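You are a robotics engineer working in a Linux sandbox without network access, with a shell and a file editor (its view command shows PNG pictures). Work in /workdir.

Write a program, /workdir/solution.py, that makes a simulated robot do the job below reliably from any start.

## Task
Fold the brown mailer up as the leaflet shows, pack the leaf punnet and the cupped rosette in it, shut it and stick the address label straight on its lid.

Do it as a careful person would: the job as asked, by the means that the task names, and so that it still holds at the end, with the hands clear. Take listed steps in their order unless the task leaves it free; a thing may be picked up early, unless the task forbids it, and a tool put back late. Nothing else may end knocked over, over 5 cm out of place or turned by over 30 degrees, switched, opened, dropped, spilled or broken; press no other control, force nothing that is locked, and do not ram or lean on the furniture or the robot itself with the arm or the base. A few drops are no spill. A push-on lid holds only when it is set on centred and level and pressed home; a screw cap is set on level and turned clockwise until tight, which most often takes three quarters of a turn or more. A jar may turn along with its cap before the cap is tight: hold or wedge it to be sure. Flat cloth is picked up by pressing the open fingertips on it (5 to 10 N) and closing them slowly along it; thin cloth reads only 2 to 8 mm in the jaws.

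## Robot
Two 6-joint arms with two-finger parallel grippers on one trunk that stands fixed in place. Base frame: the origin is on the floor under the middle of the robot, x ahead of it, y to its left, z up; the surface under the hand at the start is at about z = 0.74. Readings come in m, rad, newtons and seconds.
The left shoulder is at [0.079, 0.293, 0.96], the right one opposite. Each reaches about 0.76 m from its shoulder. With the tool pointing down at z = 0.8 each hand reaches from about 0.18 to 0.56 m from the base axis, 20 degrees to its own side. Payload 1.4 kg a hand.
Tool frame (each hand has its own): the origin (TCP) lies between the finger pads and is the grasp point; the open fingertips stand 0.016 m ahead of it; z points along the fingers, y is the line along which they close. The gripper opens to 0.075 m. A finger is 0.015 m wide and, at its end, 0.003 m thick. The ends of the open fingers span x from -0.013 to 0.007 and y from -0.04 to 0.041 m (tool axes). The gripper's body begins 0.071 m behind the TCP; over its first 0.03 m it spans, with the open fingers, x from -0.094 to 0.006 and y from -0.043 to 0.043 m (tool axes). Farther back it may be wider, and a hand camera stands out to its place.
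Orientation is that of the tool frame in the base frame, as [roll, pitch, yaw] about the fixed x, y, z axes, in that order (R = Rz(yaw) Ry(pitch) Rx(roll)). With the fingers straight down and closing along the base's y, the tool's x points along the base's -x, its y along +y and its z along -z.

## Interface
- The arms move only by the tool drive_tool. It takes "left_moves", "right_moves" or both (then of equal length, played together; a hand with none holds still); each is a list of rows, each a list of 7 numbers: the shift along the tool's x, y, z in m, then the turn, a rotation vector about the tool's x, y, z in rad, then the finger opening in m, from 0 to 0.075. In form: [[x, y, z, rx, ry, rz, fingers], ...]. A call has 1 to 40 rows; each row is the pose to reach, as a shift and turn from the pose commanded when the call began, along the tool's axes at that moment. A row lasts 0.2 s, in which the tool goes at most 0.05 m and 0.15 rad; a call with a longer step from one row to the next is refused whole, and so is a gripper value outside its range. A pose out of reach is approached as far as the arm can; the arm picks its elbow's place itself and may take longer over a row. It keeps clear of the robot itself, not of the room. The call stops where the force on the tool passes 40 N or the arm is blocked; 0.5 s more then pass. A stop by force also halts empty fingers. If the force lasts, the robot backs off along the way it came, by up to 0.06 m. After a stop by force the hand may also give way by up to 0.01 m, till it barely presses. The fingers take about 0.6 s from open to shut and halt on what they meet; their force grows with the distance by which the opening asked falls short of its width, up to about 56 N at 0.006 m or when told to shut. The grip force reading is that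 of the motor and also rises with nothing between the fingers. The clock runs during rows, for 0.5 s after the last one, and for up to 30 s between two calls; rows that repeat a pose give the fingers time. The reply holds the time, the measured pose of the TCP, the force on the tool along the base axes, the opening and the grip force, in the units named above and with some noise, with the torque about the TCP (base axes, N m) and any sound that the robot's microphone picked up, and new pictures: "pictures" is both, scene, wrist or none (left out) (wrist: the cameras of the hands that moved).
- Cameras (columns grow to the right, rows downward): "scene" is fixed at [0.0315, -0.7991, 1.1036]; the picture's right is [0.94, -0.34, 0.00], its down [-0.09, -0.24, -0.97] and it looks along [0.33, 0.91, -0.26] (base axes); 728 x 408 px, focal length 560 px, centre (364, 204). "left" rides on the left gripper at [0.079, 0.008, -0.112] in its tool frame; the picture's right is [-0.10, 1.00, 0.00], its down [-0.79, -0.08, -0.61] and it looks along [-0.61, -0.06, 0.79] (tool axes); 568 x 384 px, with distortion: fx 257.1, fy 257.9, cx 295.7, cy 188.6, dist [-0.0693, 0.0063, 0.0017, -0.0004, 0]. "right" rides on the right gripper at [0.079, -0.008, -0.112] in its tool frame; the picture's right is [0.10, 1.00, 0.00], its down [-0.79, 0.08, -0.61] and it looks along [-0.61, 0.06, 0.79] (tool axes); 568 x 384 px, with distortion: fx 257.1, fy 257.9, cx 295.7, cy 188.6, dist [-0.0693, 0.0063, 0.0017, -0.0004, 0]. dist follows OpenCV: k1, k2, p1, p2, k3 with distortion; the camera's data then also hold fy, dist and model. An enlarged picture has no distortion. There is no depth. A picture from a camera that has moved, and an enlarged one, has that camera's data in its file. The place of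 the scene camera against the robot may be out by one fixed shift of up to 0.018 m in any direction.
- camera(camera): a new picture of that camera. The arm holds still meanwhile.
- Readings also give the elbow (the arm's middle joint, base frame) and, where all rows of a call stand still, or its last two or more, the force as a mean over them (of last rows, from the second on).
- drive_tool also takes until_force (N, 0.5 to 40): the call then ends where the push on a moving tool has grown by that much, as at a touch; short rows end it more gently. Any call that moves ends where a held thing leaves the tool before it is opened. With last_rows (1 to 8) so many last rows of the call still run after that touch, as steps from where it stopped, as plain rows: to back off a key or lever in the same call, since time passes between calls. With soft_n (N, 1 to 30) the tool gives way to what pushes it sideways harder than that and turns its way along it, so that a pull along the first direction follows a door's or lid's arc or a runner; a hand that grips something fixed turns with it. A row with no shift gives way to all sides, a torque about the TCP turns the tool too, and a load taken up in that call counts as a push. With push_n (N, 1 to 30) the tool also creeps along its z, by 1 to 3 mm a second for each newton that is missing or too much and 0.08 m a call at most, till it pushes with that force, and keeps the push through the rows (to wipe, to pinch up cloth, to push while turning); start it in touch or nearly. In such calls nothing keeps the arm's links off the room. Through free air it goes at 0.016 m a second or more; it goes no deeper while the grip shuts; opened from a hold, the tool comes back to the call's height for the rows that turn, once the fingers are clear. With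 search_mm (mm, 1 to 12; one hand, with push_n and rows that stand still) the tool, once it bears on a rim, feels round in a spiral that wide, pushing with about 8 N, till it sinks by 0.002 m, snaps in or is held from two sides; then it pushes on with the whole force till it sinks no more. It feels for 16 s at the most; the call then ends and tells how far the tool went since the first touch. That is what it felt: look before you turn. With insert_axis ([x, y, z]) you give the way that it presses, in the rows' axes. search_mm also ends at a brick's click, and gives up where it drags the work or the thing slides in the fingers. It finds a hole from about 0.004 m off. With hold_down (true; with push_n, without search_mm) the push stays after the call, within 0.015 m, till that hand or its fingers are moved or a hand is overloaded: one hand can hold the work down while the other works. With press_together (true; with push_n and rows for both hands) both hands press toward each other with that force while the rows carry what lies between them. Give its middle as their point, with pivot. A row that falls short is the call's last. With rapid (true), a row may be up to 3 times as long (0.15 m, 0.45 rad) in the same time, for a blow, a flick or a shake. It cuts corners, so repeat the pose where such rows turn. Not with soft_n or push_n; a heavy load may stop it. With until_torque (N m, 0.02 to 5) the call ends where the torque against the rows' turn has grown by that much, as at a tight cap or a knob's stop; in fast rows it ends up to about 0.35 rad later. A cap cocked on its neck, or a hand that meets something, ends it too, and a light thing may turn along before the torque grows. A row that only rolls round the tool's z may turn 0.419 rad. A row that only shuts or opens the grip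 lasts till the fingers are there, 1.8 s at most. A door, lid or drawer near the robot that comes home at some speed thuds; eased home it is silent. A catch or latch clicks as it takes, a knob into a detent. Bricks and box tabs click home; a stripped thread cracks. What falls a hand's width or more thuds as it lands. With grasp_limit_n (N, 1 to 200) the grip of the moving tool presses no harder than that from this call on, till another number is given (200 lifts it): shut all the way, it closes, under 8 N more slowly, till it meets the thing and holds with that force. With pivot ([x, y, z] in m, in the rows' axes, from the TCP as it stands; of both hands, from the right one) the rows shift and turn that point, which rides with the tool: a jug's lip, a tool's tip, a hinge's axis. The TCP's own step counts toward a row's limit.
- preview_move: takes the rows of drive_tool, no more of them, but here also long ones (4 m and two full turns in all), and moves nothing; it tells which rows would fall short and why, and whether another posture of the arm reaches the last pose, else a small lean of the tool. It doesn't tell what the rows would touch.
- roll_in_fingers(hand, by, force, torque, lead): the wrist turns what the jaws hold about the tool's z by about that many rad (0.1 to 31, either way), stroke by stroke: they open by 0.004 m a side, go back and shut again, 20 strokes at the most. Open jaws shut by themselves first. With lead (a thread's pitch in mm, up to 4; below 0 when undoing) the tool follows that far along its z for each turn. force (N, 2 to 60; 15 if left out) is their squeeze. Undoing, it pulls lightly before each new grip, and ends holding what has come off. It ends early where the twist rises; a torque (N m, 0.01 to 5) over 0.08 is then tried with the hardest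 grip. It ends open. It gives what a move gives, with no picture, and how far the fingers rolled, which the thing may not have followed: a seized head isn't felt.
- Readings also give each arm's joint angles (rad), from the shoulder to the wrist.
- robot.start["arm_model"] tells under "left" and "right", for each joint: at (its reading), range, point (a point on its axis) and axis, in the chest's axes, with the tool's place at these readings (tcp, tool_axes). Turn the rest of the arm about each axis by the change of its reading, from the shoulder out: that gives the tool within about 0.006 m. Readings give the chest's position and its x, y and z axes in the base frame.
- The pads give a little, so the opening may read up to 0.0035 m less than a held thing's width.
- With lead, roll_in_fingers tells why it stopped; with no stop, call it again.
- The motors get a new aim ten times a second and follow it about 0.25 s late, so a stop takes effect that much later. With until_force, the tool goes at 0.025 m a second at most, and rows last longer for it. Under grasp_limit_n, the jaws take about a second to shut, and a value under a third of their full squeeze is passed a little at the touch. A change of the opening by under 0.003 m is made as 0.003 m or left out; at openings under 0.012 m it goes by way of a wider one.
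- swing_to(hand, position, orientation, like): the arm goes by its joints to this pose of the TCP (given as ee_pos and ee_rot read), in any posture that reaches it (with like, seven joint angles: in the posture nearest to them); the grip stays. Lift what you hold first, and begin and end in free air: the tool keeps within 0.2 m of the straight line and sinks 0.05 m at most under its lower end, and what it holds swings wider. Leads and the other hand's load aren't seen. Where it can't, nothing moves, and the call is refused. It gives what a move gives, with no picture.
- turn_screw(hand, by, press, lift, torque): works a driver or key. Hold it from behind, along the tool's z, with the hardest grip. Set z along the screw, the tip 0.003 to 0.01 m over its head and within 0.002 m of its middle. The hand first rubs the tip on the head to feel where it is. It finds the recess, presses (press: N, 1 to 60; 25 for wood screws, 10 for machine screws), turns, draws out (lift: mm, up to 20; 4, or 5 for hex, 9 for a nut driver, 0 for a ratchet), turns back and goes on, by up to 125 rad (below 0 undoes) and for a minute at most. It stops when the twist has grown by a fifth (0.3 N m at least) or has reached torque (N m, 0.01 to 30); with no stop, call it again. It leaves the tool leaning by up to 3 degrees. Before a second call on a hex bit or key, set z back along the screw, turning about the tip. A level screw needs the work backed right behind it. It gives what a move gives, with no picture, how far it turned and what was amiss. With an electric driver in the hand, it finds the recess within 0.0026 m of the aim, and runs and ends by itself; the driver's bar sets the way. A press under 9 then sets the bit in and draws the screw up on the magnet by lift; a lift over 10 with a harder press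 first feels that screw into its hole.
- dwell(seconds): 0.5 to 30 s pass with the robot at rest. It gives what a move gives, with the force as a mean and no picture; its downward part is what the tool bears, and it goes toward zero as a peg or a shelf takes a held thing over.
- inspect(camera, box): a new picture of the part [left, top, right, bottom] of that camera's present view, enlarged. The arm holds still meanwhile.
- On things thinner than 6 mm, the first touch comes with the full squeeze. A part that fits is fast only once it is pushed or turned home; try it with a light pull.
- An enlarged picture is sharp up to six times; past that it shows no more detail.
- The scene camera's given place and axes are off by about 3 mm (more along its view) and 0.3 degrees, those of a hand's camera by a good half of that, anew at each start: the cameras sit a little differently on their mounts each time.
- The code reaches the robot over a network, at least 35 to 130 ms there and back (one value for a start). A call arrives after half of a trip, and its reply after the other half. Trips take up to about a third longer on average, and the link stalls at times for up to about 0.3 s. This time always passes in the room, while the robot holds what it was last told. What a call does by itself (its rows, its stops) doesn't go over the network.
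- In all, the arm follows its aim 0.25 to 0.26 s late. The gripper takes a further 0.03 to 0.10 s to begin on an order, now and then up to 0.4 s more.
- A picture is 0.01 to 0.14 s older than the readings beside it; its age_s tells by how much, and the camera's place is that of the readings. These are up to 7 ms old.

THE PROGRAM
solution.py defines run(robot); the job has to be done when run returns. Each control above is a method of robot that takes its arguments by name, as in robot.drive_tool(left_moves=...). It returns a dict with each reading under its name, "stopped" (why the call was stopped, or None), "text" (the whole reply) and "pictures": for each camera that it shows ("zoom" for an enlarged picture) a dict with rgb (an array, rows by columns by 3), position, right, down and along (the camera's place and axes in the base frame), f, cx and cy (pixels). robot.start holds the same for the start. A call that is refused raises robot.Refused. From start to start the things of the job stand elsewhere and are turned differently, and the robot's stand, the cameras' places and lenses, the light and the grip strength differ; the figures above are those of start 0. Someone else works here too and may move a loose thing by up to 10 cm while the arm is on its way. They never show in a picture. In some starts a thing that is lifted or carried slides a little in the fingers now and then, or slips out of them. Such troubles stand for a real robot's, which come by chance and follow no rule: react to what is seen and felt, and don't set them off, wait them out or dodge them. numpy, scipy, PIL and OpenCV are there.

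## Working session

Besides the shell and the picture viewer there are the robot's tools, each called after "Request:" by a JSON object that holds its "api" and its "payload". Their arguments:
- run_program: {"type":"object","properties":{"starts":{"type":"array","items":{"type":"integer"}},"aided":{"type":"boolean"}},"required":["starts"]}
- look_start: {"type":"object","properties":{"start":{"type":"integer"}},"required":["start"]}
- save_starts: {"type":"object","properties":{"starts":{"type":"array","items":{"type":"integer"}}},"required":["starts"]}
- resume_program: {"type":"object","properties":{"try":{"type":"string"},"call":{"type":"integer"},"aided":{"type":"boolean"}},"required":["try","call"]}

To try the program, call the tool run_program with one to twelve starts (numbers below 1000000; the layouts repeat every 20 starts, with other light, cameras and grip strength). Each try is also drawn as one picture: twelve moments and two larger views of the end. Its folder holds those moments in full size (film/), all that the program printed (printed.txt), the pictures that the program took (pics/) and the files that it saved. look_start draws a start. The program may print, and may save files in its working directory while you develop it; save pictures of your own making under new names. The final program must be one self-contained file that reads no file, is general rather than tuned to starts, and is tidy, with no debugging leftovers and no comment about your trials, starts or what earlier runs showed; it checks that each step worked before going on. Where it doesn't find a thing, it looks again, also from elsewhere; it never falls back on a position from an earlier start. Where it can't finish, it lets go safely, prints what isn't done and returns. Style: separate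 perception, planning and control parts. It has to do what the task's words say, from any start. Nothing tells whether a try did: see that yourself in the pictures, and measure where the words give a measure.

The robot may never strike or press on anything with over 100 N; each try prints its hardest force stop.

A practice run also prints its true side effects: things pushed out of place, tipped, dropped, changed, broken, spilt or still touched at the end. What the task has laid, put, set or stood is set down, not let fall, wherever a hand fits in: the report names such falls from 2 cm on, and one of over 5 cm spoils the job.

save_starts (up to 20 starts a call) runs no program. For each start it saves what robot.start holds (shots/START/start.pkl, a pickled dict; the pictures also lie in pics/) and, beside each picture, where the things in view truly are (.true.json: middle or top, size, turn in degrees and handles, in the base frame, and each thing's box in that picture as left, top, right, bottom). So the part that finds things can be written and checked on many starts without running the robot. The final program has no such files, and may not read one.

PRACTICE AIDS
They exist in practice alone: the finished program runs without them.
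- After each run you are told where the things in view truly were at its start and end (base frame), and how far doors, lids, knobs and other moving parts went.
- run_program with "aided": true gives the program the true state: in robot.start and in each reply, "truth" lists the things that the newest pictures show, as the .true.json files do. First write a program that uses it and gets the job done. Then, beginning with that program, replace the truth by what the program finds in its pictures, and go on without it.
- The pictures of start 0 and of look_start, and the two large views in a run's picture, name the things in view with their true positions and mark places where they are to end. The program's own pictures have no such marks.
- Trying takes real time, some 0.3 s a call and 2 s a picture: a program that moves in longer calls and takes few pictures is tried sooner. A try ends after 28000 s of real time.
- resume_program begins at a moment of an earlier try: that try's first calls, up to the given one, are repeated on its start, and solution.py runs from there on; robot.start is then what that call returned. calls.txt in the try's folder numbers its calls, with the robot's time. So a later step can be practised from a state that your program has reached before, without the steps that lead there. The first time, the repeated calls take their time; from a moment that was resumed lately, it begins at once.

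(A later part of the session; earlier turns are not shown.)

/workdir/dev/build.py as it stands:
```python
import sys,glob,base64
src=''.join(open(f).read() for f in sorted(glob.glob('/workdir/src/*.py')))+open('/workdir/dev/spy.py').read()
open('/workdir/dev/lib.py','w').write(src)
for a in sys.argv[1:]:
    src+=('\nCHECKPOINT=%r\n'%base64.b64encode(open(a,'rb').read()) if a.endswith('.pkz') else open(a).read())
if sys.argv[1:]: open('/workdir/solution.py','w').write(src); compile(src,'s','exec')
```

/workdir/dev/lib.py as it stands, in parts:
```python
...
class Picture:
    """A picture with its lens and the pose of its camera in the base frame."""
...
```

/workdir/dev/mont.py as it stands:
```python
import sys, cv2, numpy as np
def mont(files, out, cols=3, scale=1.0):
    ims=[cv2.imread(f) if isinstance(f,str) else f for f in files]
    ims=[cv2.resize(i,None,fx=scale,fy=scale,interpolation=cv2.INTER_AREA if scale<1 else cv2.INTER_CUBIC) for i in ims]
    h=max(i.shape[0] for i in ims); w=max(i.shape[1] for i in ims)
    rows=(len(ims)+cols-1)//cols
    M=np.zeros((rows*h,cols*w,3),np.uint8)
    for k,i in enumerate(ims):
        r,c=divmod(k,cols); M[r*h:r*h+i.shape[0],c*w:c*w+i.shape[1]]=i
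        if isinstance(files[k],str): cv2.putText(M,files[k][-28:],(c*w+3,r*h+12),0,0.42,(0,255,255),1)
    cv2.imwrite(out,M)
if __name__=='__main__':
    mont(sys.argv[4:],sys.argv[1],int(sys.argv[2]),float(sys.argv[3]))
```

```bash
cd /workdir; cat dev/e3.py; grep -n "def mask_hands" -A25 dev/*.py | head -40; ls dev | tr '\n' ' '; ls runs | tr '\n' ' '
```

```text
def mask_hands(p,arms):
    g=p.rgb.astype(np.float32); s=(g[...,0]-g[...,2])/(g[...,0]+g[...,2]+10); d=(cv2.GaussianBlur(s,(0,0),1.5)<0.08).astype(np.uint8)
    if p.hand and p.dist is not None:
        d[:130]=0; d[265:]=1; p.free=(cv2.dilate(d,np.ones((9,9)))==0).astype(np.float32)
    p.free[:4]=p.free[-4:]=0; p.free[:,:4]=p.free[:,-4:]=0

def survey(rig):
    table=0.74
    park={h:tip_pose(rot_z(s*0.3)@DOWN,[0.30,-s*0.27,0.93]) for h,s in (('left',-1),('right',1))}
    rig.play({h:rig.eased(h,rig.swing(h,[park[h]])) for h in HANDS},{h:OPEN for h in HANDS})
    sight=[]; blank=None; lags={h:[] for h in HANDS}
    for h,s in (('right',1),('left',-1)):
        arm=rig[h]
        T=tip_pose(rot_z(s*1.0)@rot_y(-0.2)@DOWN,[0.29,-s*0.16,0.94])
        rig.play({h:rig.eased(h,rig.swing(h,[T]))}); p=rig.look(h)
        fits=[fit_blank(p,B,0) for B in search_blank(p,table)]; f=max(fits,key=lambda f:f.matched)
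        print(h,[(x.matched,round(x.share,2)) for x in fits])
        assert f.good
        sight.append((p,f))
        if blank is None:
            B=p.pose@f.pose; blank=pose(rot_z(np.arctan2(B[1,0],B[0,0])),[B[0,3],B[1,3],table+CARD/2])
        cal,blank=calibrate(sight,blank,table); arm.calibration=cal[h]; arm.goal=arm.tool()
        for k,(yaw,tx,ty,u,v,w) in enumerate(((0.9,0,-0.3,0.12,-0.02,0.13),(1.5,0.3,-0.1,0.1,0.06,0.09),(1.7,-0.4,-0.5,0.07,0.05,0.1),(0.9,-0.5,-0.1,0.04,0.0,0.08),(0.1,-0.2,-0.4,0.02,-0.02,0.11),(0.1,0.5,-0.2,0.0,0.0,0.07),(0.7,0.35,-0.55,0.05,0.0,0.06),(1.0,0,0,0.1,0.0,0.07))):
            T=tip_pose(rot_z(s*yaw)@rot_y(ty)@rot_x(s*tx)@DOWN,apply(blank,[s*u,v,w]))
            if arm.margin(T)<0.05: print('skip',k); continue
            rig.play({h:rig.eased(h,rig.swing(h,[T]))}); p=rig.look(h)
            lags[h].append((arm.sense.copy(),arm.shortfall()))
            f=fit_blank(p,blank,(3.2 if k<2 else 1.6)*DEG); D=untwist(inv(p.pose)@blank@inv(f.pose))
            print(h,k,f.matched,round(f.share,2),'pred err',(D[:3]*1000).round(1),(D[3:]/DEG).round(2),'short',(arm.shortfall()*arm.sense/DEG).round(1))
            if f.good: sight.append((p,f))
            if k<3 or k==7: cal,blank=calibrate(sight,blank,table); arm.calibration=cal[h]; arm.goal=arm.calibration.tool(arm.aim,0)
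        arm.friction+=np.median([a*b for a,b in lags[h]],0); print('friction',arm.friction/DEG)
        rig.play({h:rig.eased(h,rig.swing(h,[park[h]]))})
    cal,blank=calibrate(sight,blank,table)
    for h in HANDS: rig[h].calibration=cal[h]; rig[h].goal=cal[h].tool(rig[h].aim,0); print(h,cal[h].values[:15]/DEG,cal[h].values[15:18]*1000)
    print('blank',blank[:3,3]*1000,np.arctan2(blank[1,0],blank[0,0])/DEG)
    return blank

def run(robot):
    robot=Spy(robot); rig=Rig(robot); blank=survey(rig)
    checkpoint(robot,'cal',rig,blank)
    h='right'; arm=rig[h]; cam=Picture(robot.start['pictures']['scene'])
    for which,g in (('y',0.075),('x',0.075),('x',0.0)):
        p=np.array([0.36,-0.36,0.93]); d=unit(cam.pose[:3,3]-p-[0,0,0.04]); z=unit(-Z+d*d[2])
        R=axes(z,np.cross(d,z)*-1 if which=='y' else d)
        if arm.margin(tip_pose(R,p))<0: R=R@rot_z(np.pi)
        rig.play({h:rig.eased(h,rig.swing(h,[tip_pose(R,p)]))},{h:g}); rig.settle(h)
        x,y=cam.project(p+[0,0,0.07]); z1=rig.look('scene',[x-150,y-85,x+150,y+85]); x,y=cam.project(p+[0,0,0.02]); z2=rig.look('scene',[x-62,y-35,x+62,y+35])
        keep(f'por_{which}{g}',(z1,z2,arm.tool(),rig.look(h)))
    rng=np.random.default_rng(0); R=rot_z(1.0)@rot_y(-0.3)@DOWN; p=apply(blank,[0.1,0,0.06])
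    rig.play({h:rig.eased(h,rig.swing(h,[tip_pose(R,p)]))})
    for k in range(16):
        d=unit(rng.normal(size=3))*(0.03,0.01,0.004,0.002)[k//4]; p=p+d*[1,1,0.6]
        rig.move(h,tip_pose(R,p),speed=0.04); a=arm.lag()*1000; n=robot.calls; rig.settle(h); print(a.round(1),(arm.lag()*1000).round(1),robot.calls-n,(arm.bias/DEG).round(1))
dev/common.py:2:def mask_hands(p,arms):
dev/common.py-3-    p.free[:4]=p.free[-4:]=0; p.free[:,:4]=p.free[:,-4:]=0
dev/common.py-4-SHORT={'front wall':'F','back wall':'B','lid':'L','tuck flap':'T'}
dev/common.py-5-for _s in('left','right'):
dev/common.py-6-    for _n,_k in(('outer wall','o'),('wall top','t'),('inner wall','i'),('front ear','fe'),('back ear','be'),('lid wing','w')): SHORT[_s+' '+_n]=_s[0]+_k
dev/common.py-7-def status(robot,rig,tag,cam='scene',box=None):
dev/common.py-8-    p=rig.look(cam,box); T=robot.truth; m=T.get('brown mailer')
dev/common.py-9-    print(tag,f'#{robot.calls}',' '.join(f"{SHORT[n]}={t['now']:.0f}" for n,t in sorted(T.items()) if n in SHORT and abs(t['now'])>0.4),m and (m['centre'],m['yaw'],m['tilt']))
dev/common.py-10-    return p
dev/common.py-11-def lean(yaw,toward=0.0,by=0.0):
dev/common.py-12-    """blank-frame orientation: flare points along heading(yaw); body leans toward heading(toward)"""
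dev/common.py-13-    return from_rotvec(np.cross(Z,heading(toward*DEG))*by*DEG)@rot_z(yaw*DEG)@DOWN
dev/common.py-14-def boxaround(robot,B,half=130,p=(0,0.03,0.04)):
dev/common.py-15-    x,y=Picture(robot.start['pictures']['scene']).project(apply(B,p)) if 'scene' in robot.start['pictures'] else (0,0)
dev/common.py-16-    return [x-half,y-half*0.56,x+half,y+half*0.56]
dev/common.py-17-def angles(robot):
dev/common.py-18-    T=robot.truth; return ' '.join(f"{SHORT[n]}={t['now']:.1f}" for n,t in sorted(T.items()) if n in SHORT and abs(t['now'])>0.25)
dev/common.py-19-def where(robot):
dev/common.py-20-    m=robot.truth.get('brown mailer'); return m and (m['centre'],m['yaw'],m['tilt'])
dev/common.py-21-def st(robot,tag='',pictures='both'):
dev/common.py-22-    robot.drive_tool(left_moves=[[0,0,0,0,0,0,RIG['left'].opening]],right_moves=[[0,0,0,0,0,0,RIG['right'].opening]],pictures=pictures)
dev/common.py-23-    print(tag,f'#{robot.calls}',angles(robot),where(robot))
dev/common.py-24-LONG={'front wall':'front','back wall':'back','lid':'lid','tuck flap':'tuck'}
dev/common.py-25-for _s in('left','right'):
dev/common.py-26-    for _n,_k in(('outer wall','outer'),('wall top','top'),('inner wall','inner'),('front ear','front ear'),('back ear','back ear'),('lid wing','wing')): LONG[_s+' '+_n]=_s+' '+_k
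dev/common.py-27-TABLE=(shift([0.5,0,0.64]),cuboid(2,2,0.2))
--
dev/common2.py:1:def mask_hands(p,arms):
dev/common2.py-2-    p.free[:4]=p.free[-4:]=0; p.free[:,:4]=p.free[:,-4:]=0
dev/common2.py-3-SHORT={'front wall':'F','back wall':'B','lid':'L','tuck flap':'T'}
dev/common2.py-4-LONG={'front wall':'front','back wall':'back','lid':'lid','tuck flap':'tuck'}
dev/common2.py-5-for _s in('left','right'):
dev/common2.py-6-    for _n,_k,_l in(('outer wall','o','outer'),('wall top','t','top'),('inner wall','i','inner'),('front ear','fe','front ear'),('back ear','be','back ear'),('lid wing','w','wing')): SHORT[_s+' '+_n]=_s[0]+_k; LONG[_s+' '+_n]=_s+' '+_l
dev/common2.py-7-def lean(yaw,toward=0.0,by=0.0): return from_rotvec(np.cross(Z,heading(toward*DEG))*by*DEG)@rot_z(yaw*DEG)@DOWN
dev/common2.py-8-def angles(robot): return ' '.join(f"{SHORT[n]}={t['now']:.0f}" for n,t in sorted(robot.truth.items()) if n in SHORT and abs(t['now'])>1.5)
dev/common2.py-9-def where(robot):
dev/common2.py-10-    m=robot.truth.get('brown mailer'); return m and (m['centre'],m['yaw'],m['tilt'])
dev/common2.py-11-def lineage_of(n):
dev/common2.py-12-    n=PANELS[n].parent; return [] if n is None else [n]+lineage_of(n)
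dev/common2.py-13-def about(p,axis,a):
a.png b.png blank.png build.py cal1.py cal2.py common.py common2.py ctl0.py e1.py e10.py e11.py e12.py e13.py e14.py e15.py e16.py e17.py e18.py e19.py e2.py e20.py e21.py e22.py e23.py e24.py e25.py e26.py e27.py e28.py e29.py e3.py e30.py e31.py e32.py e33.py e34.py e35.py e36.py e37.py e38.py e39.py e4.py e40.py e41.py e42.py e43.py e44.py e45.py e46.py e47.py e48.py e49.py e5.py e50.py e51.py e52.py e53.py e6.py e7.py e8.py e9.py flat.py kin.py lay.py lib.py lib_old.py mont.py off.py ov.py piv.py pr.py pv.py rect.py spy.py t.py t1.py t2.py 002_start0 003_start13 004_start16 005_start1 006_start1 007_start1 008_start1 009_start1 010_start1 011_start1 012_start1 013_start1 014_start1 015_start1 016_start1 017_start1 018_start1 019_start1 020_start1 021_start1 022_start1 023_start1 024_start1 025_start1 026_start1 027_start1 028_start1 029_start1 030_start1 031_start1 032_start1 033_start1 034_start1 035_start1 036_start1 036_start6 037_start1 038_start1 039_start1 040_start1 041_start1 042_start1 043_start1 044_start1 045_start1 046_start1 047_start1 048_start1 049_start1 050_start1 051_start1 052_start1 053_start1 054_start1 055_start1 056_start1 057_start1 058_start1 059_start1 060_start1 061_start1 062_start1 063_start1 064_start1 065_start1 066_start1 067_start1 068_start1 069_start1 070_start1 071_start1 072_start1 073_start1 074_start1 075_start1 076_start1 077_start1 078_start1 079_start1 080_start1 081_start1 082_start1 083_start1 084_start1 085_start1 086_start1 087_start1 088_start1 089_start1 090_start1 091_start1 092_start1 093_start1 094_start1 095_start1 ctx5: friction now load dependent in f_ctl. 
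```

```bash
cd /workdir/dev; python3 build.py; cat > c1.py <<'E'
from lib import *
import json,pickle
def load(n):
    s=pickle.load(open(f'../shots/{n}/start.pkl','rb')); T={}
    for c in('scene','left','right'):
        for t in json.load(open(f'../shots/{n}/pics/000_{c}.true.json'))['things']: T[t['name']]=t
    return {c:Picture(d) for c,d in s['pictures'].items()},T
if __name__=='__main__':
    P,T=load(1)
    for n,t in T.items():
        if 'mailer ' not in n: print(n,{k:v for k,v in t.items() if k not in('name',)})
E
python3 c1.py; python3 mont.py a.png 5 0.42 $(for i in $(seq 0 19); do echo ../shots/$i/pics/000_scene.png; done)
```

```text
brown mailer {'centre': [0.282, -0.097, 0.741], 'size': [0.166, 0.098, 0.003], 'yaw': -84.0, 'tilt': 0, 'foot_top_z': [0.74, 0.743], 'box': [302, -22, 463, 82]}
leaf punnet {'centre': [0.357, 0.23, 0.76], 'size': [0.085, 0.052, 0.017], 'yaw': -59.0, 'tilt': 0, 'foot_top_z': [0.752, 0.769], 'box': [542, 100, 603, 159]}
cupped rosette {'centre': [0.442, 0.282, 0.763], 'size': [0.048, 0.048, 0.023], 'yaw': -59.0, 'tilt': 0, 'foot_top_z': [0.752, 0.775], 'box': [551, 168, 589, 198]}
address label {'centre': [0.419, -0.427, 0.815], 'size': [0.062, 0.072, 0.0], 'yaw': -106.0, 'tilt': 0, 'foot_top_z': [0.815, 0.816], 'box': [39, 109, 104, 183]}
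```

View /workdir/dev/a.png

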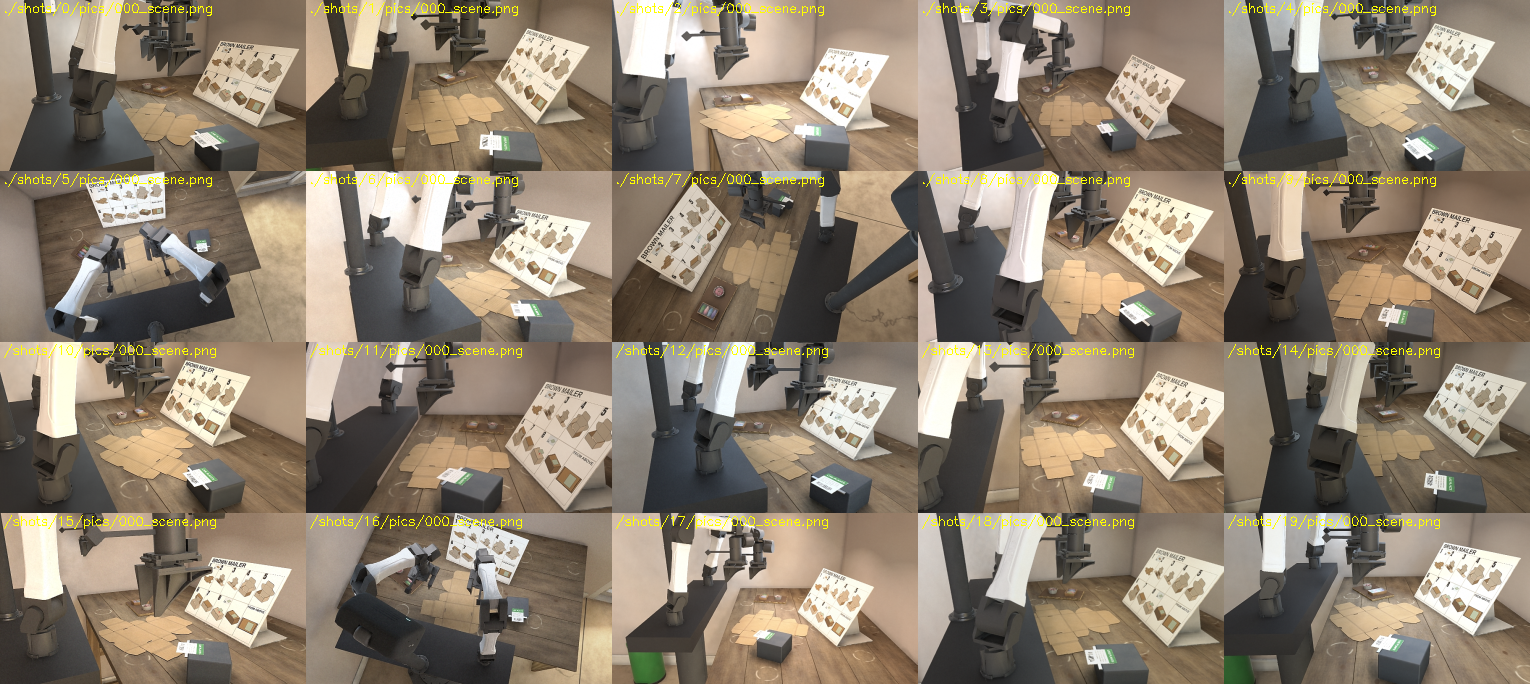

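```bash
cd /workdir/dev; grep -n "^def " e[4-9].py e1[0-9].py e2[0-9].py e3[0-9].py | grep -v "def run\|def plan" | cut -c1-110; echo; cat e31.py e33.py
```

```text
e9.py:10:def back(S,to):
e11.py:2:def backfold(L):
e11.py:6:def front(L):
e11.py:9:def frontfold(L):
e11.py:13:def hold_front(L,S): return find_hold(L,'left',[S],[(u,v) for u in (-45,-25,0) for v in (0,15,30)],(
e11.py:14:def hold_chain(L,*S): return find_hold(L,'left',S,[(-u,v) for u in (145,170,190) for v in (0,)],(-20
e12.py:2:def front(L,M):
e13.py:2:def backfold(L):
e13.py:6:def hold_chain(L,*S): return find_hold(L,'left',S,[(-u,v) for u in (145,170,190) for v in (0,)],(-207
e14.py:1:def backfold(M):
e15.py:1:def frontfold(M,s=1):
e15.py:6:def take_front(M,h):
e15.py:11:def earfold(M,side,wall,top=172):
e17.py:1:def straddle_ways(s):
e17.py:4:def sidefold(M,side):
e18.py:1:def rollin(M,side):
e18.py:6:def hp(L): return L.P(lean(0,180,42),(-52,-49,33))
e19.py:1:def take_front(M,h):
e19.py:6:def earfold(M,side,wall,top=172):
e19.py:11:def sidefold(M,side):
e19.py:23:def part(S,a,b):
e20.py:1:def straddle_ways(s):
e20.py:4:def sidefold(M,side):
e20.py:13:def part(S,a,b):
e22.py:1:def backup(M):
e22.py:5:def hold(M): return [Key(M,'base',(-20,-5,50)),Key(M,'base',(-20,-5,2),rows=8),Key(M,'base',(-20,-5,2
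e23.py:1:def backfold(M):
e24.py:1:def straddle(M,side,v=0,w=24,lo=24):
e24.py:4:def raise_back(M,side,top=94,f=10):
e26.py:1:def backfold(M):
e26.py:5:def part(S,a,b):
e26.py:7:def bang(L):
e27.py:1:def carry(L,h,goal):
e31.py:1:def carry(L,h,goal):
e31.py:3:def side(L,h):
e33.py:1:def carry(L,h,goal):
e33.py:3:def side(L,h):
e34.py:8:def robot_truth(L): return L.robot.truth
e38.py:1:def up(T,z): return shift([0,0,z*MM])@T
e38.py:2:def goods(L):
e38.py:12:def holdfront(L,h,o=None):
e38.py:14:def letgo(L,h):
e38.py:17:def wing(L,h):
e39.py:1:def after(S,keys):
e39.py:3:def release(L,h):

def carry(L,h,goal):
    T=goal@inv(L.M.pose)@L.rig[h].goal; L.path(h,[T],0.06); L.M=L.M.placed(goal)
def side(L,h):
    o=other(h); S=L.plan(h,roll_side(L.M,h)); n=stops(S); T0=L.rig[o].goal; a=L.rig[h]
    L.unhold(o,19); L.M.angles[h+' outer']=7*DEG; L.run(part(S,0,n[0])); L.path(o,[T0]); L.press(o,20); L.see('down')
    L.run(part(S,n[0],None),False); L.save(h+'round'); L.rig.grip(h,0.0,8,grasp_limit_n=8); L.see('squeezed'); print(a.width,L.rig.reply[h+'_grip_force'],L.loc(h))
    L.path(h,[shift([0,0,-0.010])@a.goal],0.015,f=[0,0,-14]); L.see('stroked'); print(a.width,L.loc(h),L.force(h))
    L.rig.play({h:[a.goal]*2},None,{h:[0,0,0]}); L.rig.grip(h,0.013,grasp_limit_n=200); L.see('13'); L.rig.grip(h,0.03); L.see('open');  L.save(h+'sq')
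    L.run(L.plan(h,press_ridge(L.M,h,18)),False); L.see('ridge'); L.save(h+'side')
def run(robot):
    L=lab(robot); side(L,'left')
def carry(L,h,goal):
    T=goal@inv(L.M.pose)@L.rig[h].goal; L.path(h,[T],0.06); L.M=L.M.placed(goal)
def side(L,h):
    o=other(h); S=L.plan(h,roll_side(L.M,h)); n=stops(S); T0=L.rig[o].goal; a=L.rig[h]
    L.unhold(o,21); L.M.angles[h+' outer']=7*DEG; L.run(part(S,0,n[0])); L.path(o,[T0]); L.press(o,20); L.see('down')
    L.run(part(S,n[0],None),False); L.save(h+'round'); L.rig.grip(h,0.0,8,grasp_limit_n=8); L.see('squeezed'); print(a.width,L.rig.reply[h+'_grip_force'],L.loc(h))
    L.path(h,[shift([0,0,-0.010])@a.goal],0.015,f=[0,0,-14]); L.see('stroked'); print(a.width,L.loc(h),L.force(h))
    L.rig.play({h:[a.goal]*2},None,{h:[0,0,0]}); L.rig.grip(h,0.013,grasp_limit_n=200); L.see('13'); L.rig.grip(h,0.03); L.see('open');  L.save(h+'sq')
    L.run(L.plan(h,press_ridge(L.M,h,18)),False); L.see('ridge'); L.save(h+'side')
def run(robot):
    L=lab(robot); a=L.rig['right']; rng=np.random.default_rng(0)
    for k in range(5):
        L.go('right',L.P(lean(rng.uniform(60,130),rng.uniform(-90,30),rng.uniform(10,45)),np.array([150,0,130])+rng.uniform(-30,30,3)),0); print((a.lag()*1000).round(1),end='')
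    side(L,'right'); L.park('right')
    L.rig.play({'left':[L.rig['left'].goal]*3},None,{'left':[0,0,0]}); L.rig.grip('left',.036); L.path('left',[L.rig['left'].goal@shift([0,0,-.06])]); L.park('left'); L.see('tray'); L.save('tray')
```

```bash
cd /workdir/dev; grep -l "padR" *.py; echo; for f in $(grep -l "padR" e*.py); do wc -c $f; done; grep -n "def drag" -A14 common.py e*.py | cut -c1-330 | head -40
```

```text
common.py
e12.py

1491 e12.py
common.py:179:def drag(L,goal,f=13):
common.py-180-    rig=L.rig; B=L.M.pose; G=find_drag(L,goal); P=lambda h,W,w:tip_pose(G[h][1],apply(W,np.array([*G[h][0],w])*MM))
common.py-181-    for h in HANDS: L.go(h,P(h,B,30),0.0)
common.py-182-    rig.play({h:rig.eased(h,rig.line(h,[P(h,B,3)],0.04)) for h in HANDS})
common.py-183-    rig.play({h:[P(h,B,1.5)]*3 for h in HANDS},None,{h:[[0,0,-f*k] for k in (.4,.8,1)] for h in HANDS})
common.py-184-    d={h:apply(P(h,goal,0),TIP)-apply(P(h,B,0),TIP) for h in HANDS}; n=int(max(np.linalg.norm(x) for x in d.values())/0.008)+3
common.py-185-    rig.play({h:[P(h,blend(B,goal,min(1,k/n),np.zeros(3)),1.5) for k in range(1,n+3)] for h in HANDS},None,{h:-f*Z+0.42*f*unit(d[h]) for h in HANDS})
common.py-186-    print(' lag',[(rig[h].lag()*1000).round(1) for h in HANDS],[rig[h].force for h in HANDS])
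common.py-187-    now={h:tip_pose(G[h][1],[*rig[h].tip()[:2],0.743]) for h in HANDS}
common.py-188-    rig.play({h:[now[h]]*3+[shift([0,0,z])@now[h] for z in (.004,.012,.03,.05,.06)] for h in HANDS},None,{h:[[0,0,-f],[0,0,-f/2],[0,0,0]] for h in HANDS})
common.py-189-def padR(trace,out,lam,tau):
common.py-190-    """flare along heading trace; pad plane leans by lam toward heading(out side); twist tau toward camera side (+) """
common.py-191-    o=heading((trace+90)*DEG); o*=np.sign(o@heading(out*DEG)); R=from_rotvec(np.cross(Z,o)*lam*DEG)@rot_z(trace*DEG)@DOWN
common.py-192-    return R@rot_y(-tau*DEG)
common.py-193-def scoop(L,h,keys,p,inward,hinge,axis,name,gap=8,corner=-1):
```

```bash
cd /workdir/dev; sed -n '166,178p;193,225p' common.py | cut -c1-420; cat e12.py; grep -n "scoop(" e*.py | cut -c1-600
```

```text
            if u*s<0 or (v>50 and L.M.angles['back']>0.1) or (v<-50 and L.M.angles['front']>0.1): continue
            best=None
            for yaw in (30,70,110,150,190,230):
                for toward,by in ((0,0),(-45,25),(-90,20),(0,20)):
                    R=B[:3,:3]@lean(90+s*(yaw-90),90+s*(toward-90),by); Ts=[tip_pose(R,apply(W,np.array([u,v,2])*MM)) for W in way]
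                    m=min(L.rig[h].margin(T) for T in Ts)
                    if m<0.25 or min(inverse(h,T)[2] for T in Ts)<FOREARM_BEND+1.15: continue
                    b=[arm_balls(h,inverse(h,T),0) for T in Ts]; g=min(x.gaps(y).min() for x,y in zip(Bl,b))
                    opts[h].append((min(g,0.03)+0.01*min(m,.5)-by*1e-4,(u,v),R,b))
        opts[h]=sorted(opts[h],key=lambda o:-o[0])
        opts[h]=[o for k,o in enumerate(opts[h]) if sum(p[1]==o[1] for p in opts[h][:k])<3]
    best=max(((min(a[0],b[0],min(gap_between(x,y) for x,y in zip(a[3],b[3]))-0.01)+0.03*min(np.hypot(*np.subtract(a[1],b[1]))/230,1),a,b) for a in opts['left'] for b in opts['right']),key=lambda x:x[0])
    print(' drag',round(best[0],3),best[1][1],best[2][1]); return dict(zip(HANDS,(best[1][1:3],best[2][1:3])))
def scoop(L,h,keys,p,inward,hinge,axis,name,gap=8,corner=-1):
    """keys: (angle,trace,lam,tau,C,Q,deep,g,n rows,cut)"""
    out=inward+180; inward=heading(inward*DEG); p=np.array([p[0],p[1],-1.2]); hinge=np.array(hinge,float); k0=np.array(keys[0][:8],float)
    R0=padR(k0[1],out,k0[2],k0[3]); PT=lambda g:TIP+[corner*0.0052,-np.sign(R0[:,1]@inward)*g/2*MM,0]; pt=PT(k0[7])
    S=Stroke(h,k0[7]*MM,pt); P=lambda q:L.P(R0,q,pt); M=L.M
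    S.add(P(p-gap*inward+[0,0,4]),[0,0,0],M)
    for k,f in enumerate((.7,1.4,2,2)): S.add(P(p-gap*inward),[0,0,-f],M,k==3)
    for j,k in enumerate(np.minimum(np.arange(1,9)/6,1)): S.add(P(p-gap*inward*(1-k)),L.F(k0[4]*k*inward-Z*(2-k)),M,j==7)
    radial=np.cross(np.cross(unit(axis),p-hinge),unit(axis))
    for key in keys[1:]:
        k1=np.array(key[:8],float)
        for j in range(1,key[8]+1):
            a,tr,lam,tau,C,Q,deep,g=k0+(k1-k0)*j/key[8]; A=about(hinge,axis,a); q=apply(A,(p+inward*deep)*MM); t=unit(np.cross(axis,q-hinge*MM))
            S.add(L.P(padR(tr,out,lam,tau),q/MM,PT(g)),L.F(C*A[:3,:3]@inward+t*Q),M.folded({name:a*DEG}),key[9]*(j==key[8]),g*MM)
        k0=k1
    return S
def sweepk(L,h,name,keys,g=0.0,pt=TIP):
    """keys: (angle,R,(u,v,w) on the flat panel,Q,n,cut)"""
    S=Stroke(h,g,pt)
    for k0,k1 in zip(keys[:1]+keys[:-1],keys):
        for j in range(1,k1[4]+1):
            t=j/k1[4]; a,p,Q=[(1-t)*np.array(k0[i],float)+t*np.array(k1[i],float) for i in (0,2,3)]
            M=L.M.folded({name:a*DEG}); T=M.poses()[name]; S.add(tip_pose(L.M.pose[:3,:3]@mix(k0[1],k1[1],t),apply(T,p*MM),pt),T[:3,2]*Q,M,k1[5]*(j==k1[4]))
    return S
def raised(M): return {n:b for n,b in M.boxes().items() if top_of(b)>0.75}
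def sweep(L,h,R,name,p,A,g=0.0,Q=1.0,cuts=(),back=None,step=10,pt=TIP,R1=None,hold=2,also={}):
    """tip follows the point p (flat coords, w<0 behind) of panel `name` through the angles A"""
    S=Stroke(h,g,pt); cuts=list(cuts); P=PANELS[name]; r=abs((np.array(p)*MM-P.crease)@P.outward); n=int((A[1]-A[0])*DEG*r/(step*MM))+1
    def add(a,Q,cut,k):
        M=L.M.folded({name:a*DEG}|also); T=M.poses()[name]; S.add(tip_pose(L.M.pose[:3,:3]@(R if R1 is None else mix(R,R1,k)),apply(T,np.array(p)*MM),pt),T[:3,2]*Q,M,cut)
    for k in np.linspace(0,1,n+1):
        a=A[0]+k*(A[1]-A[0]); cut=bool(cuts) and a>=cuts[0]
        if cut: cuts.pop(0)
PICS='both'
def front(L,M):
    R=padR(180,270,12,20); R2=padR(180,270,5,25); sd=-np.sign(R[1,1]); E=(45,-112.9,-1.5)
    S=follow(L,'right','front',[(0,R,(45,-124,-8),(0,sd,22),(0,0),50,1,0),(0,R,E,(0,sd,22),(3,1),50,5,0),(0,R,E,(0,sd,22),(3,2),50,2,2),(30,R,E,(0,sd,22),(2.5,3.5),50,6,2),(70,R,E,(0,sd,22),(0,3.5),36,6,0),(100,R2,E,(0,sd,18),(0,3.5),24,5,0),(100,R2,E,(0,sd,18),(0,3.5),24,1,2),(70,R,E,(0,sd,22),(0,1),36,5,0),(30,R,E,(0,sd,22),(0,0),50,6,0)],M)
    return S
def plan(L):
    for al in (28,):
      for sig in (35,42):
        T,M=vhold(L,'left',-45,al,sig=sig); S=front(L,M); report(L,S); q=inverse('left',T); b=arm_balls('left',q,.075)
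        print(al,sig,bend(S),L.rig['left'].margin(T),q[2]-FOREARM_BEND,gap_between(b,S.balls()),{n:int(x*1000) for n,x in zip(PANELS,Blocks(M.boxes()).gaps(b)) if x<0.01},Blocks(L.things).gaps(b))
def run(robot):
    L=lab(robot); robot,rig=L.robot,L.rig; h='right'
    if rig['left'].push[2]<-1: L.unhold('left')
    park(L,'right'); L.see('start')
    T,M=vhold(L,'left',-45,28,sig=42); L.go('left',shift([0,0,.045])@T,.075); L.path('left',[T],0.025)
    rig.play({'left':[T]*5},None,{'left':[[0,0,-24*k] for k in (.2,.45,.7,1,1)]}); flat=L.M; L.see('rocked',move=False); print(where(robot),rig['left'].lag()*1000)
    S=front(L,M); L.M=M; L.go(h,shift([0,0,.035])@S.rows[0][0],.05); L.M=flat; L.path(h,[S.rows[0][0]]); run_stroke(L,S,start=False); back_off(L,h,way=(10,-10,55)); L.unhold('left',60); L.see('released'); L.save('f1')
e10.py:2:    S=scoop(L,'right',[(0,182,10,0,6,0,0),(8,182,10,0,6,1,0,7,2),(8,180,12,30,6,1,0,8,2),(8,148,22,30,5,1,0,8,2),(16,148,22,30,3.5,1.5,0,4,2),(30,148,22,30,3,1.5,3,6,2),(50,160,20,30,2,1,10,7,2),(75,170,20,30,0,1,25,8,2),(100,180,10,25,0,1,25,8,2)],(92,194.5),252,(0,49,0),X,'back')
e11.py:7:    S=scoop(L,'right',[(0,170,10,0,6.5,0,0,75),(8,170,10,0,6.5,2,0,75,5,2),(8,172,12,28,6.5,2,0,75,8,0),(8,200,22,28,6,2,0,75,7,2),(30,200,25,28,4,3.5,2,75,6,2),(65,195,25,28,1,3,14,75,7,0),(115,190,20,28,0,3.5,20,60,7,2),(75,190,20,25,0,1,20,65,5,0),(40,190,22,25,0,0,14,70,5,0)],(45,-112.9),90,(0,-49,0),-X,'front'); report(L,S)
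```

```bash
cd /workdir/dev; grep -n "^def follow" -A12 common.py | cut -c1-400; grep -n "^def vhold" -A6 common.py | cut -c1-400; cat e10.py | cut -c1-500 | tail -5; cat e26.py | cut -c1-500; echo; cat e38.py e39.py e40.py
```

```text
239:def follow(L,h,name,keys,M=None):
240-    """keys: (angle,R,(u,v,w) on the flat panel,tool point mm rel. TIP (x,side,back),(C,Q),g mm,n,cut); R in level box frame"""
241-    S=Stroke(h,keys[0][5]*MM,TIP); M0=M or L.M; P=PANELS[name]
242-    for k0,k1 in zip(keys[:1]+keys[:-1],keys):
243-        for j in range(1,k1[6]+1):
244-            t=j/k1[6]; a,p,c,F,g=[(1-t)*np.array(k0[i],float)+t*np.array(k1[i],float) for i in (0,2,3,4,5)]
245-            M=M0.folded({name:a*DEG}); T=M.poses()[name]; pt=TIP+np.array([c[0],c[1]*g/2,-c[2]])*MM
246-            S.add(tip_pose(L.M.pose[:3,:3]@mix(k0[1],k1[1],t),apply(T,p*MM),pt),T[:3,:3]@(Z*F[1]-P.outward*F[0]),M,k1[7]*(j==k1[6]),g*MM)
247-    return S
248-def bend(S): return round(min(inverse(S.h,r[0])[2] if inverse(S.h,r[0]) is not None else 0 for r in S.rows)-FOREARM_BEND,2)
249-def vhold(L,h,u0,al,b=14,sig=30,g=0.075):
250-    s=1 if h=='left' else -1; al*=DEG; d=-b*np.cos(al)+np.sqrt((g*1000+2.5)**2-(b*np.sin(al))**2); psi=np.arctan2(d*np.sin(al),b+d*np.cos(al))
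251-    R=rot_x(-psi)@rot_y(-s*sig*DEG)@rot_z(0 if s>0 else np.pi)@DOWN; pt=TIP+[0.004,np.sign(R[1,1])*(g/2+0.0012),0]
249:def vhold(L,h,u0,al,b=14,sig=30,g=0.075):
250-    s=1 if h=='left' else -1; al*=DEG; d=-b*np.cos(al)+np.sqrt((g*1000+2.5)**2-(b*np.sin(al))**2); psi=np.arctan2(d*np.sin(al),b+d*np.cos(al))
251-    R=rot_x(-psi)@rot_y(-s*sig*DEG)@rot_z(0 if s>0 else np.pi)@DOWN; pt=TIP+[0.004,np.sign(R[1,1])*(g/2+0.0012),0]
252-    return L.P(R,[u0,49+b,1.5],pt),Mailer(L.M.pose@about((0,49,0),-X,al/DEG),L.M.angles|{'back':al})
253-
254-def family(name): return [n for n in PANELS if n==name or name in lineage_of(n)]
255-def touch(S,name,sink=0.002,verbose=True,only=None):
def plan(L):
    S=scoop(L,'right',[(0,182,10,0,6,0,0),(8,182,10,0,6,1,0,7,2),(8,180,12,30,6,1,0,8,2),(8,148,22,30,5,1,0,8,2),(16,148,22,30,3.5,1.5,0,4,2),(30,148,22,30,3,1.5,3,6,2),(50,160,20,30,2,1,10,7,2),(75,170,20,30,0,1,25,8,2),(100,180,10,25,0,1,25,8,2)],(92,194.5),252,(0,49,0),X,'back')
    report(L,S); print([round(L.rig['right'].margin(r[0]),2) for r in S.rows if r[3]]); return S
def run(robot):
    L=lab(robot); S=plan(L); run_stroke(L,S); L.save('b100')
def backfold(M):
    K=lambda a,p,Q,**o:Key(M.folded({'back':a*DEG}),'back',p,(0,0,Q),**o)
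    up=[(80,(104,166,-14),1.5),(95,(85,160,-5),1.5),(112,(70,135,-4),2),(132,(55,102,-3),3),(146,(55,98,-3),4)]
    return [K(70,(150,166,-22),0)]+[K(*k) for k in up]+[K(146,(55,98,-3),4,rows=2,stop=True)]+[K(a,p,Q/2) for a,p,Q in up[:0:-1]]+[K(82,(95,160,-25),0),K(82,(150,160,-30),0)]
def part(S,a,b):
    S=copy.copy(S); S.rows=S.rows[a:b]; return S
def bang(L):
    c=apply(inv(L.M.pose),L.robot.truth['right lid wing']['centre']); print('   B~%.1f'%(np.arctan2(c[2],c[1]-.049)/DEG))
def run(robot):
    L=lab(robot); L.see('start'); bang(L); S=L.plan('right',backfold(L.M)); n=[j+1 for j,(T,k) in enumerate(S.rows) if k.stop][0]
    for wait in (0,10,20,30,60,120):
        L.run(part(S,0,n))
        for k in range(0,wait,30): L.robot.dwell(seconds=min(30,wait))
        L.see('held %d'%wait,move=False)
        L.run(part(S,n,None),False); L.see('released'); bang(L)
    L.robot.dwell(seconds=30); L.see('later'); bang(L)

def up(T,z): return shift([0,0,z*MM])@T
def goods(L):
    h='left'; a=L.rig[h]
    for name,tn in (('rosette','cupped rosette'),('punnet','leaf punnet')):
        g=GOODS[name]; t=L.robot.truth[tn]; F=pose(rot_z(t['yaw']*DEG),[*t['centre'][:2],.752]); P=F@g.turns@g.grip; c=Judge(a,{},L.balls('right')).cost(P,.07,{}); T=P[c.argmin()]
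        L.go(h,up(T,45),.075); L.path(h,[T],.04); L.rig.settle(h); L.rig.grip(h,0,10,grasp_limit_n=g.squeeze); print(name,a.width,L.rig.reply[h+'_grip_force'],a.lag()*1000)
        S=L.M.pose@g.place@g.grip; w=a.width
        L.path(h,[up(T,20)],carrying=True); L.path(h,[up(T,70)],carrying=True); L.go(h,shift(L.F([0,-.045,0]))@up(S,90)); L.path(h,[up(S,78)],.04); L.rig.settle(h)
        L.path(h,[up(S,8)],.03,carrying=True); L.rig.settle(h); L.path(h,[up(S,-1)],.015,carrying=True); print(a.lag()*1000,L.force(h))
        L.rig.grip(h,w+.006); L.path(h,[up(S,75),shift(L.F([0,-.045,0]))@up(S,90)],.04); L.see('up'); t=L.robot.truth.get(tn); print(t and (apply(inv(L.M.pose),t['centre'])*1000,t['yaw'],t['tilt'])); L.go(h,tip_pose(DOWN,[.36,.24,.88]),.075); L.see('back')
    L.rig.grip(h,.07,1,grasp_limit_n=200); L.save('packed')
def holdfront(L,h,o=None):
    S=L.plan(h,take_front(L.M,h),o); L.run(S); L.rig.grip(h,0,3); L.press(h,12); L.see('held')
def letgo(L,h):
    L.rig.play({h:[L.rig[h].goal]*3},None,{h:[0,0,0]}); L.rig.grip(h,.03); L.path(h,[L.rig[h].goal@shift([0,0,-.06])]); L.park(h)
NONE=np.array([[0,0,0,.001]])
def wing(L,h):
    o=other(h); L.park(h); holdfront(L,o,L.plan(h,fold_wing(L.M,h,148,12),NONE).swept()); L.run(L.plan(h,fold_wing(L.M,h,148,12))); L.see('wing'); L.save(h+'wing')
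def plan(L):
    for yaw in (-102,-90,-78):
      L.M=L.M.placed(flat_pose(.39,-.02,yaw)).folded(lid=0,**{'left wing':90,'right wing':90}); print(yaw)
      for h in HANDS:
        L.plan(h,lower_lid(L.M,h),NONE); L.plan(h,tuck_in(L.M,h),NONE)
def after(S,keys):
    T,k=S.rows[-1]; k=copy.copy(k); k.ways=T[None,:3,:3]; k.stop=False; k.wait=0; k.settle=False; k.rigid=False; return [k]+keys
def release(L,h):
    L.rig.play({h:[L.rig[h].goal]*3},None,{h:[0,0,0]}); L.rig.grip(h,.026); L.path(h,[L.rig[h].goal@shift([0,0,-.08])])
def plan(L):
  for x in (.39,.42):
   for yaw in (-100,-90,-80):
    for h in HANDS:
     print(x,yaw,h)
     L.M=L.M.placed(flat_pose(x,-.02,yaw)); o=other(h); L.M=L.M.folded(**{o+' wing':90,h+' wing':90,'lid':0})
     H=L.plan(o,take_lid(L.M,o,True),NONE); b=arm_balls(o,inverse(o,H.rows[-1][0]),0); M=L.M.folded(lid=60); K=lower_lid(M,h); L.plan(h,K[:3],b)
     if x<.4: L.plan(h,K+tuck_in(M,h),NONE)
def run(robot):
    L=lab(robot); L.see('x'); L.pics='scene'; h,o='left','right'
    L.rig.play({o:[L.rig[o].goal]*3},None,{o:[0,0,0]}); L.rig.grip(o,.03); L.see('open')
    H=L.plan(o,take_lid(L.M,o,True),NONE); n=stops(H); L.run(part(H,n[0]-1,None),False); L.see('tilted')
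    K=lower_lid(L.M,h); S=L.plan(h,K[:3]); L.run(S); L.see('relay'); release(L,o); L.see('released'); L.park(o); L.save('relay')
    S=L.plan(h,after(S,K[3:])); L.run(S,False); L.see('lid'); L.save('lid')
    if L.M.angles['lid']<1.3: return
    L.run(L.plan(h,after(S,tuck_in(L.M,h))),False); L.save('in')
def here(L,h,key):
    k=copy.copy(key); k.ways=L.rig[h].goal[None,:3,:3]; k.stop=False; k.wait=0; k.settle=False; k.rigid=False; return k
def plan(L):
    for yaw in (-100,-90,-80):
      for h in HANDS:
        L.M=L.M.placed(flat_pose(.39,-.02,yaw)); L.plan(h,bend_tuck(L.M,h),NONE); S=L.plan(h,tuck_in(L.M,h),NONE); L.plan(other(h),back_box(L.M.folded(lid=45,tuck=110),other(h)),S.swept())
def run(robot):
    L=lab(robot); L.see('x'); L.pics='scene'; h,o='left','right'
    K=bend_tuck(L.M,h); S=L.plan(h,[here(L,h,lower_lid(L.M,h)[-1])]+K); L.run(S,False); L.see('bent'); L.save('bent')
    if L.M.angles['tuck']<.4: return
    S=L.plan(h,[here(L,h,K[-1])]+tuck_in(L.M,h),NONE); L.run(L.plan(o,back_box(L.M.folded(lid=45,tuck=110),o),S.swept())); L.save('backed')
    L.run(S,False,True); L.save('in')
```

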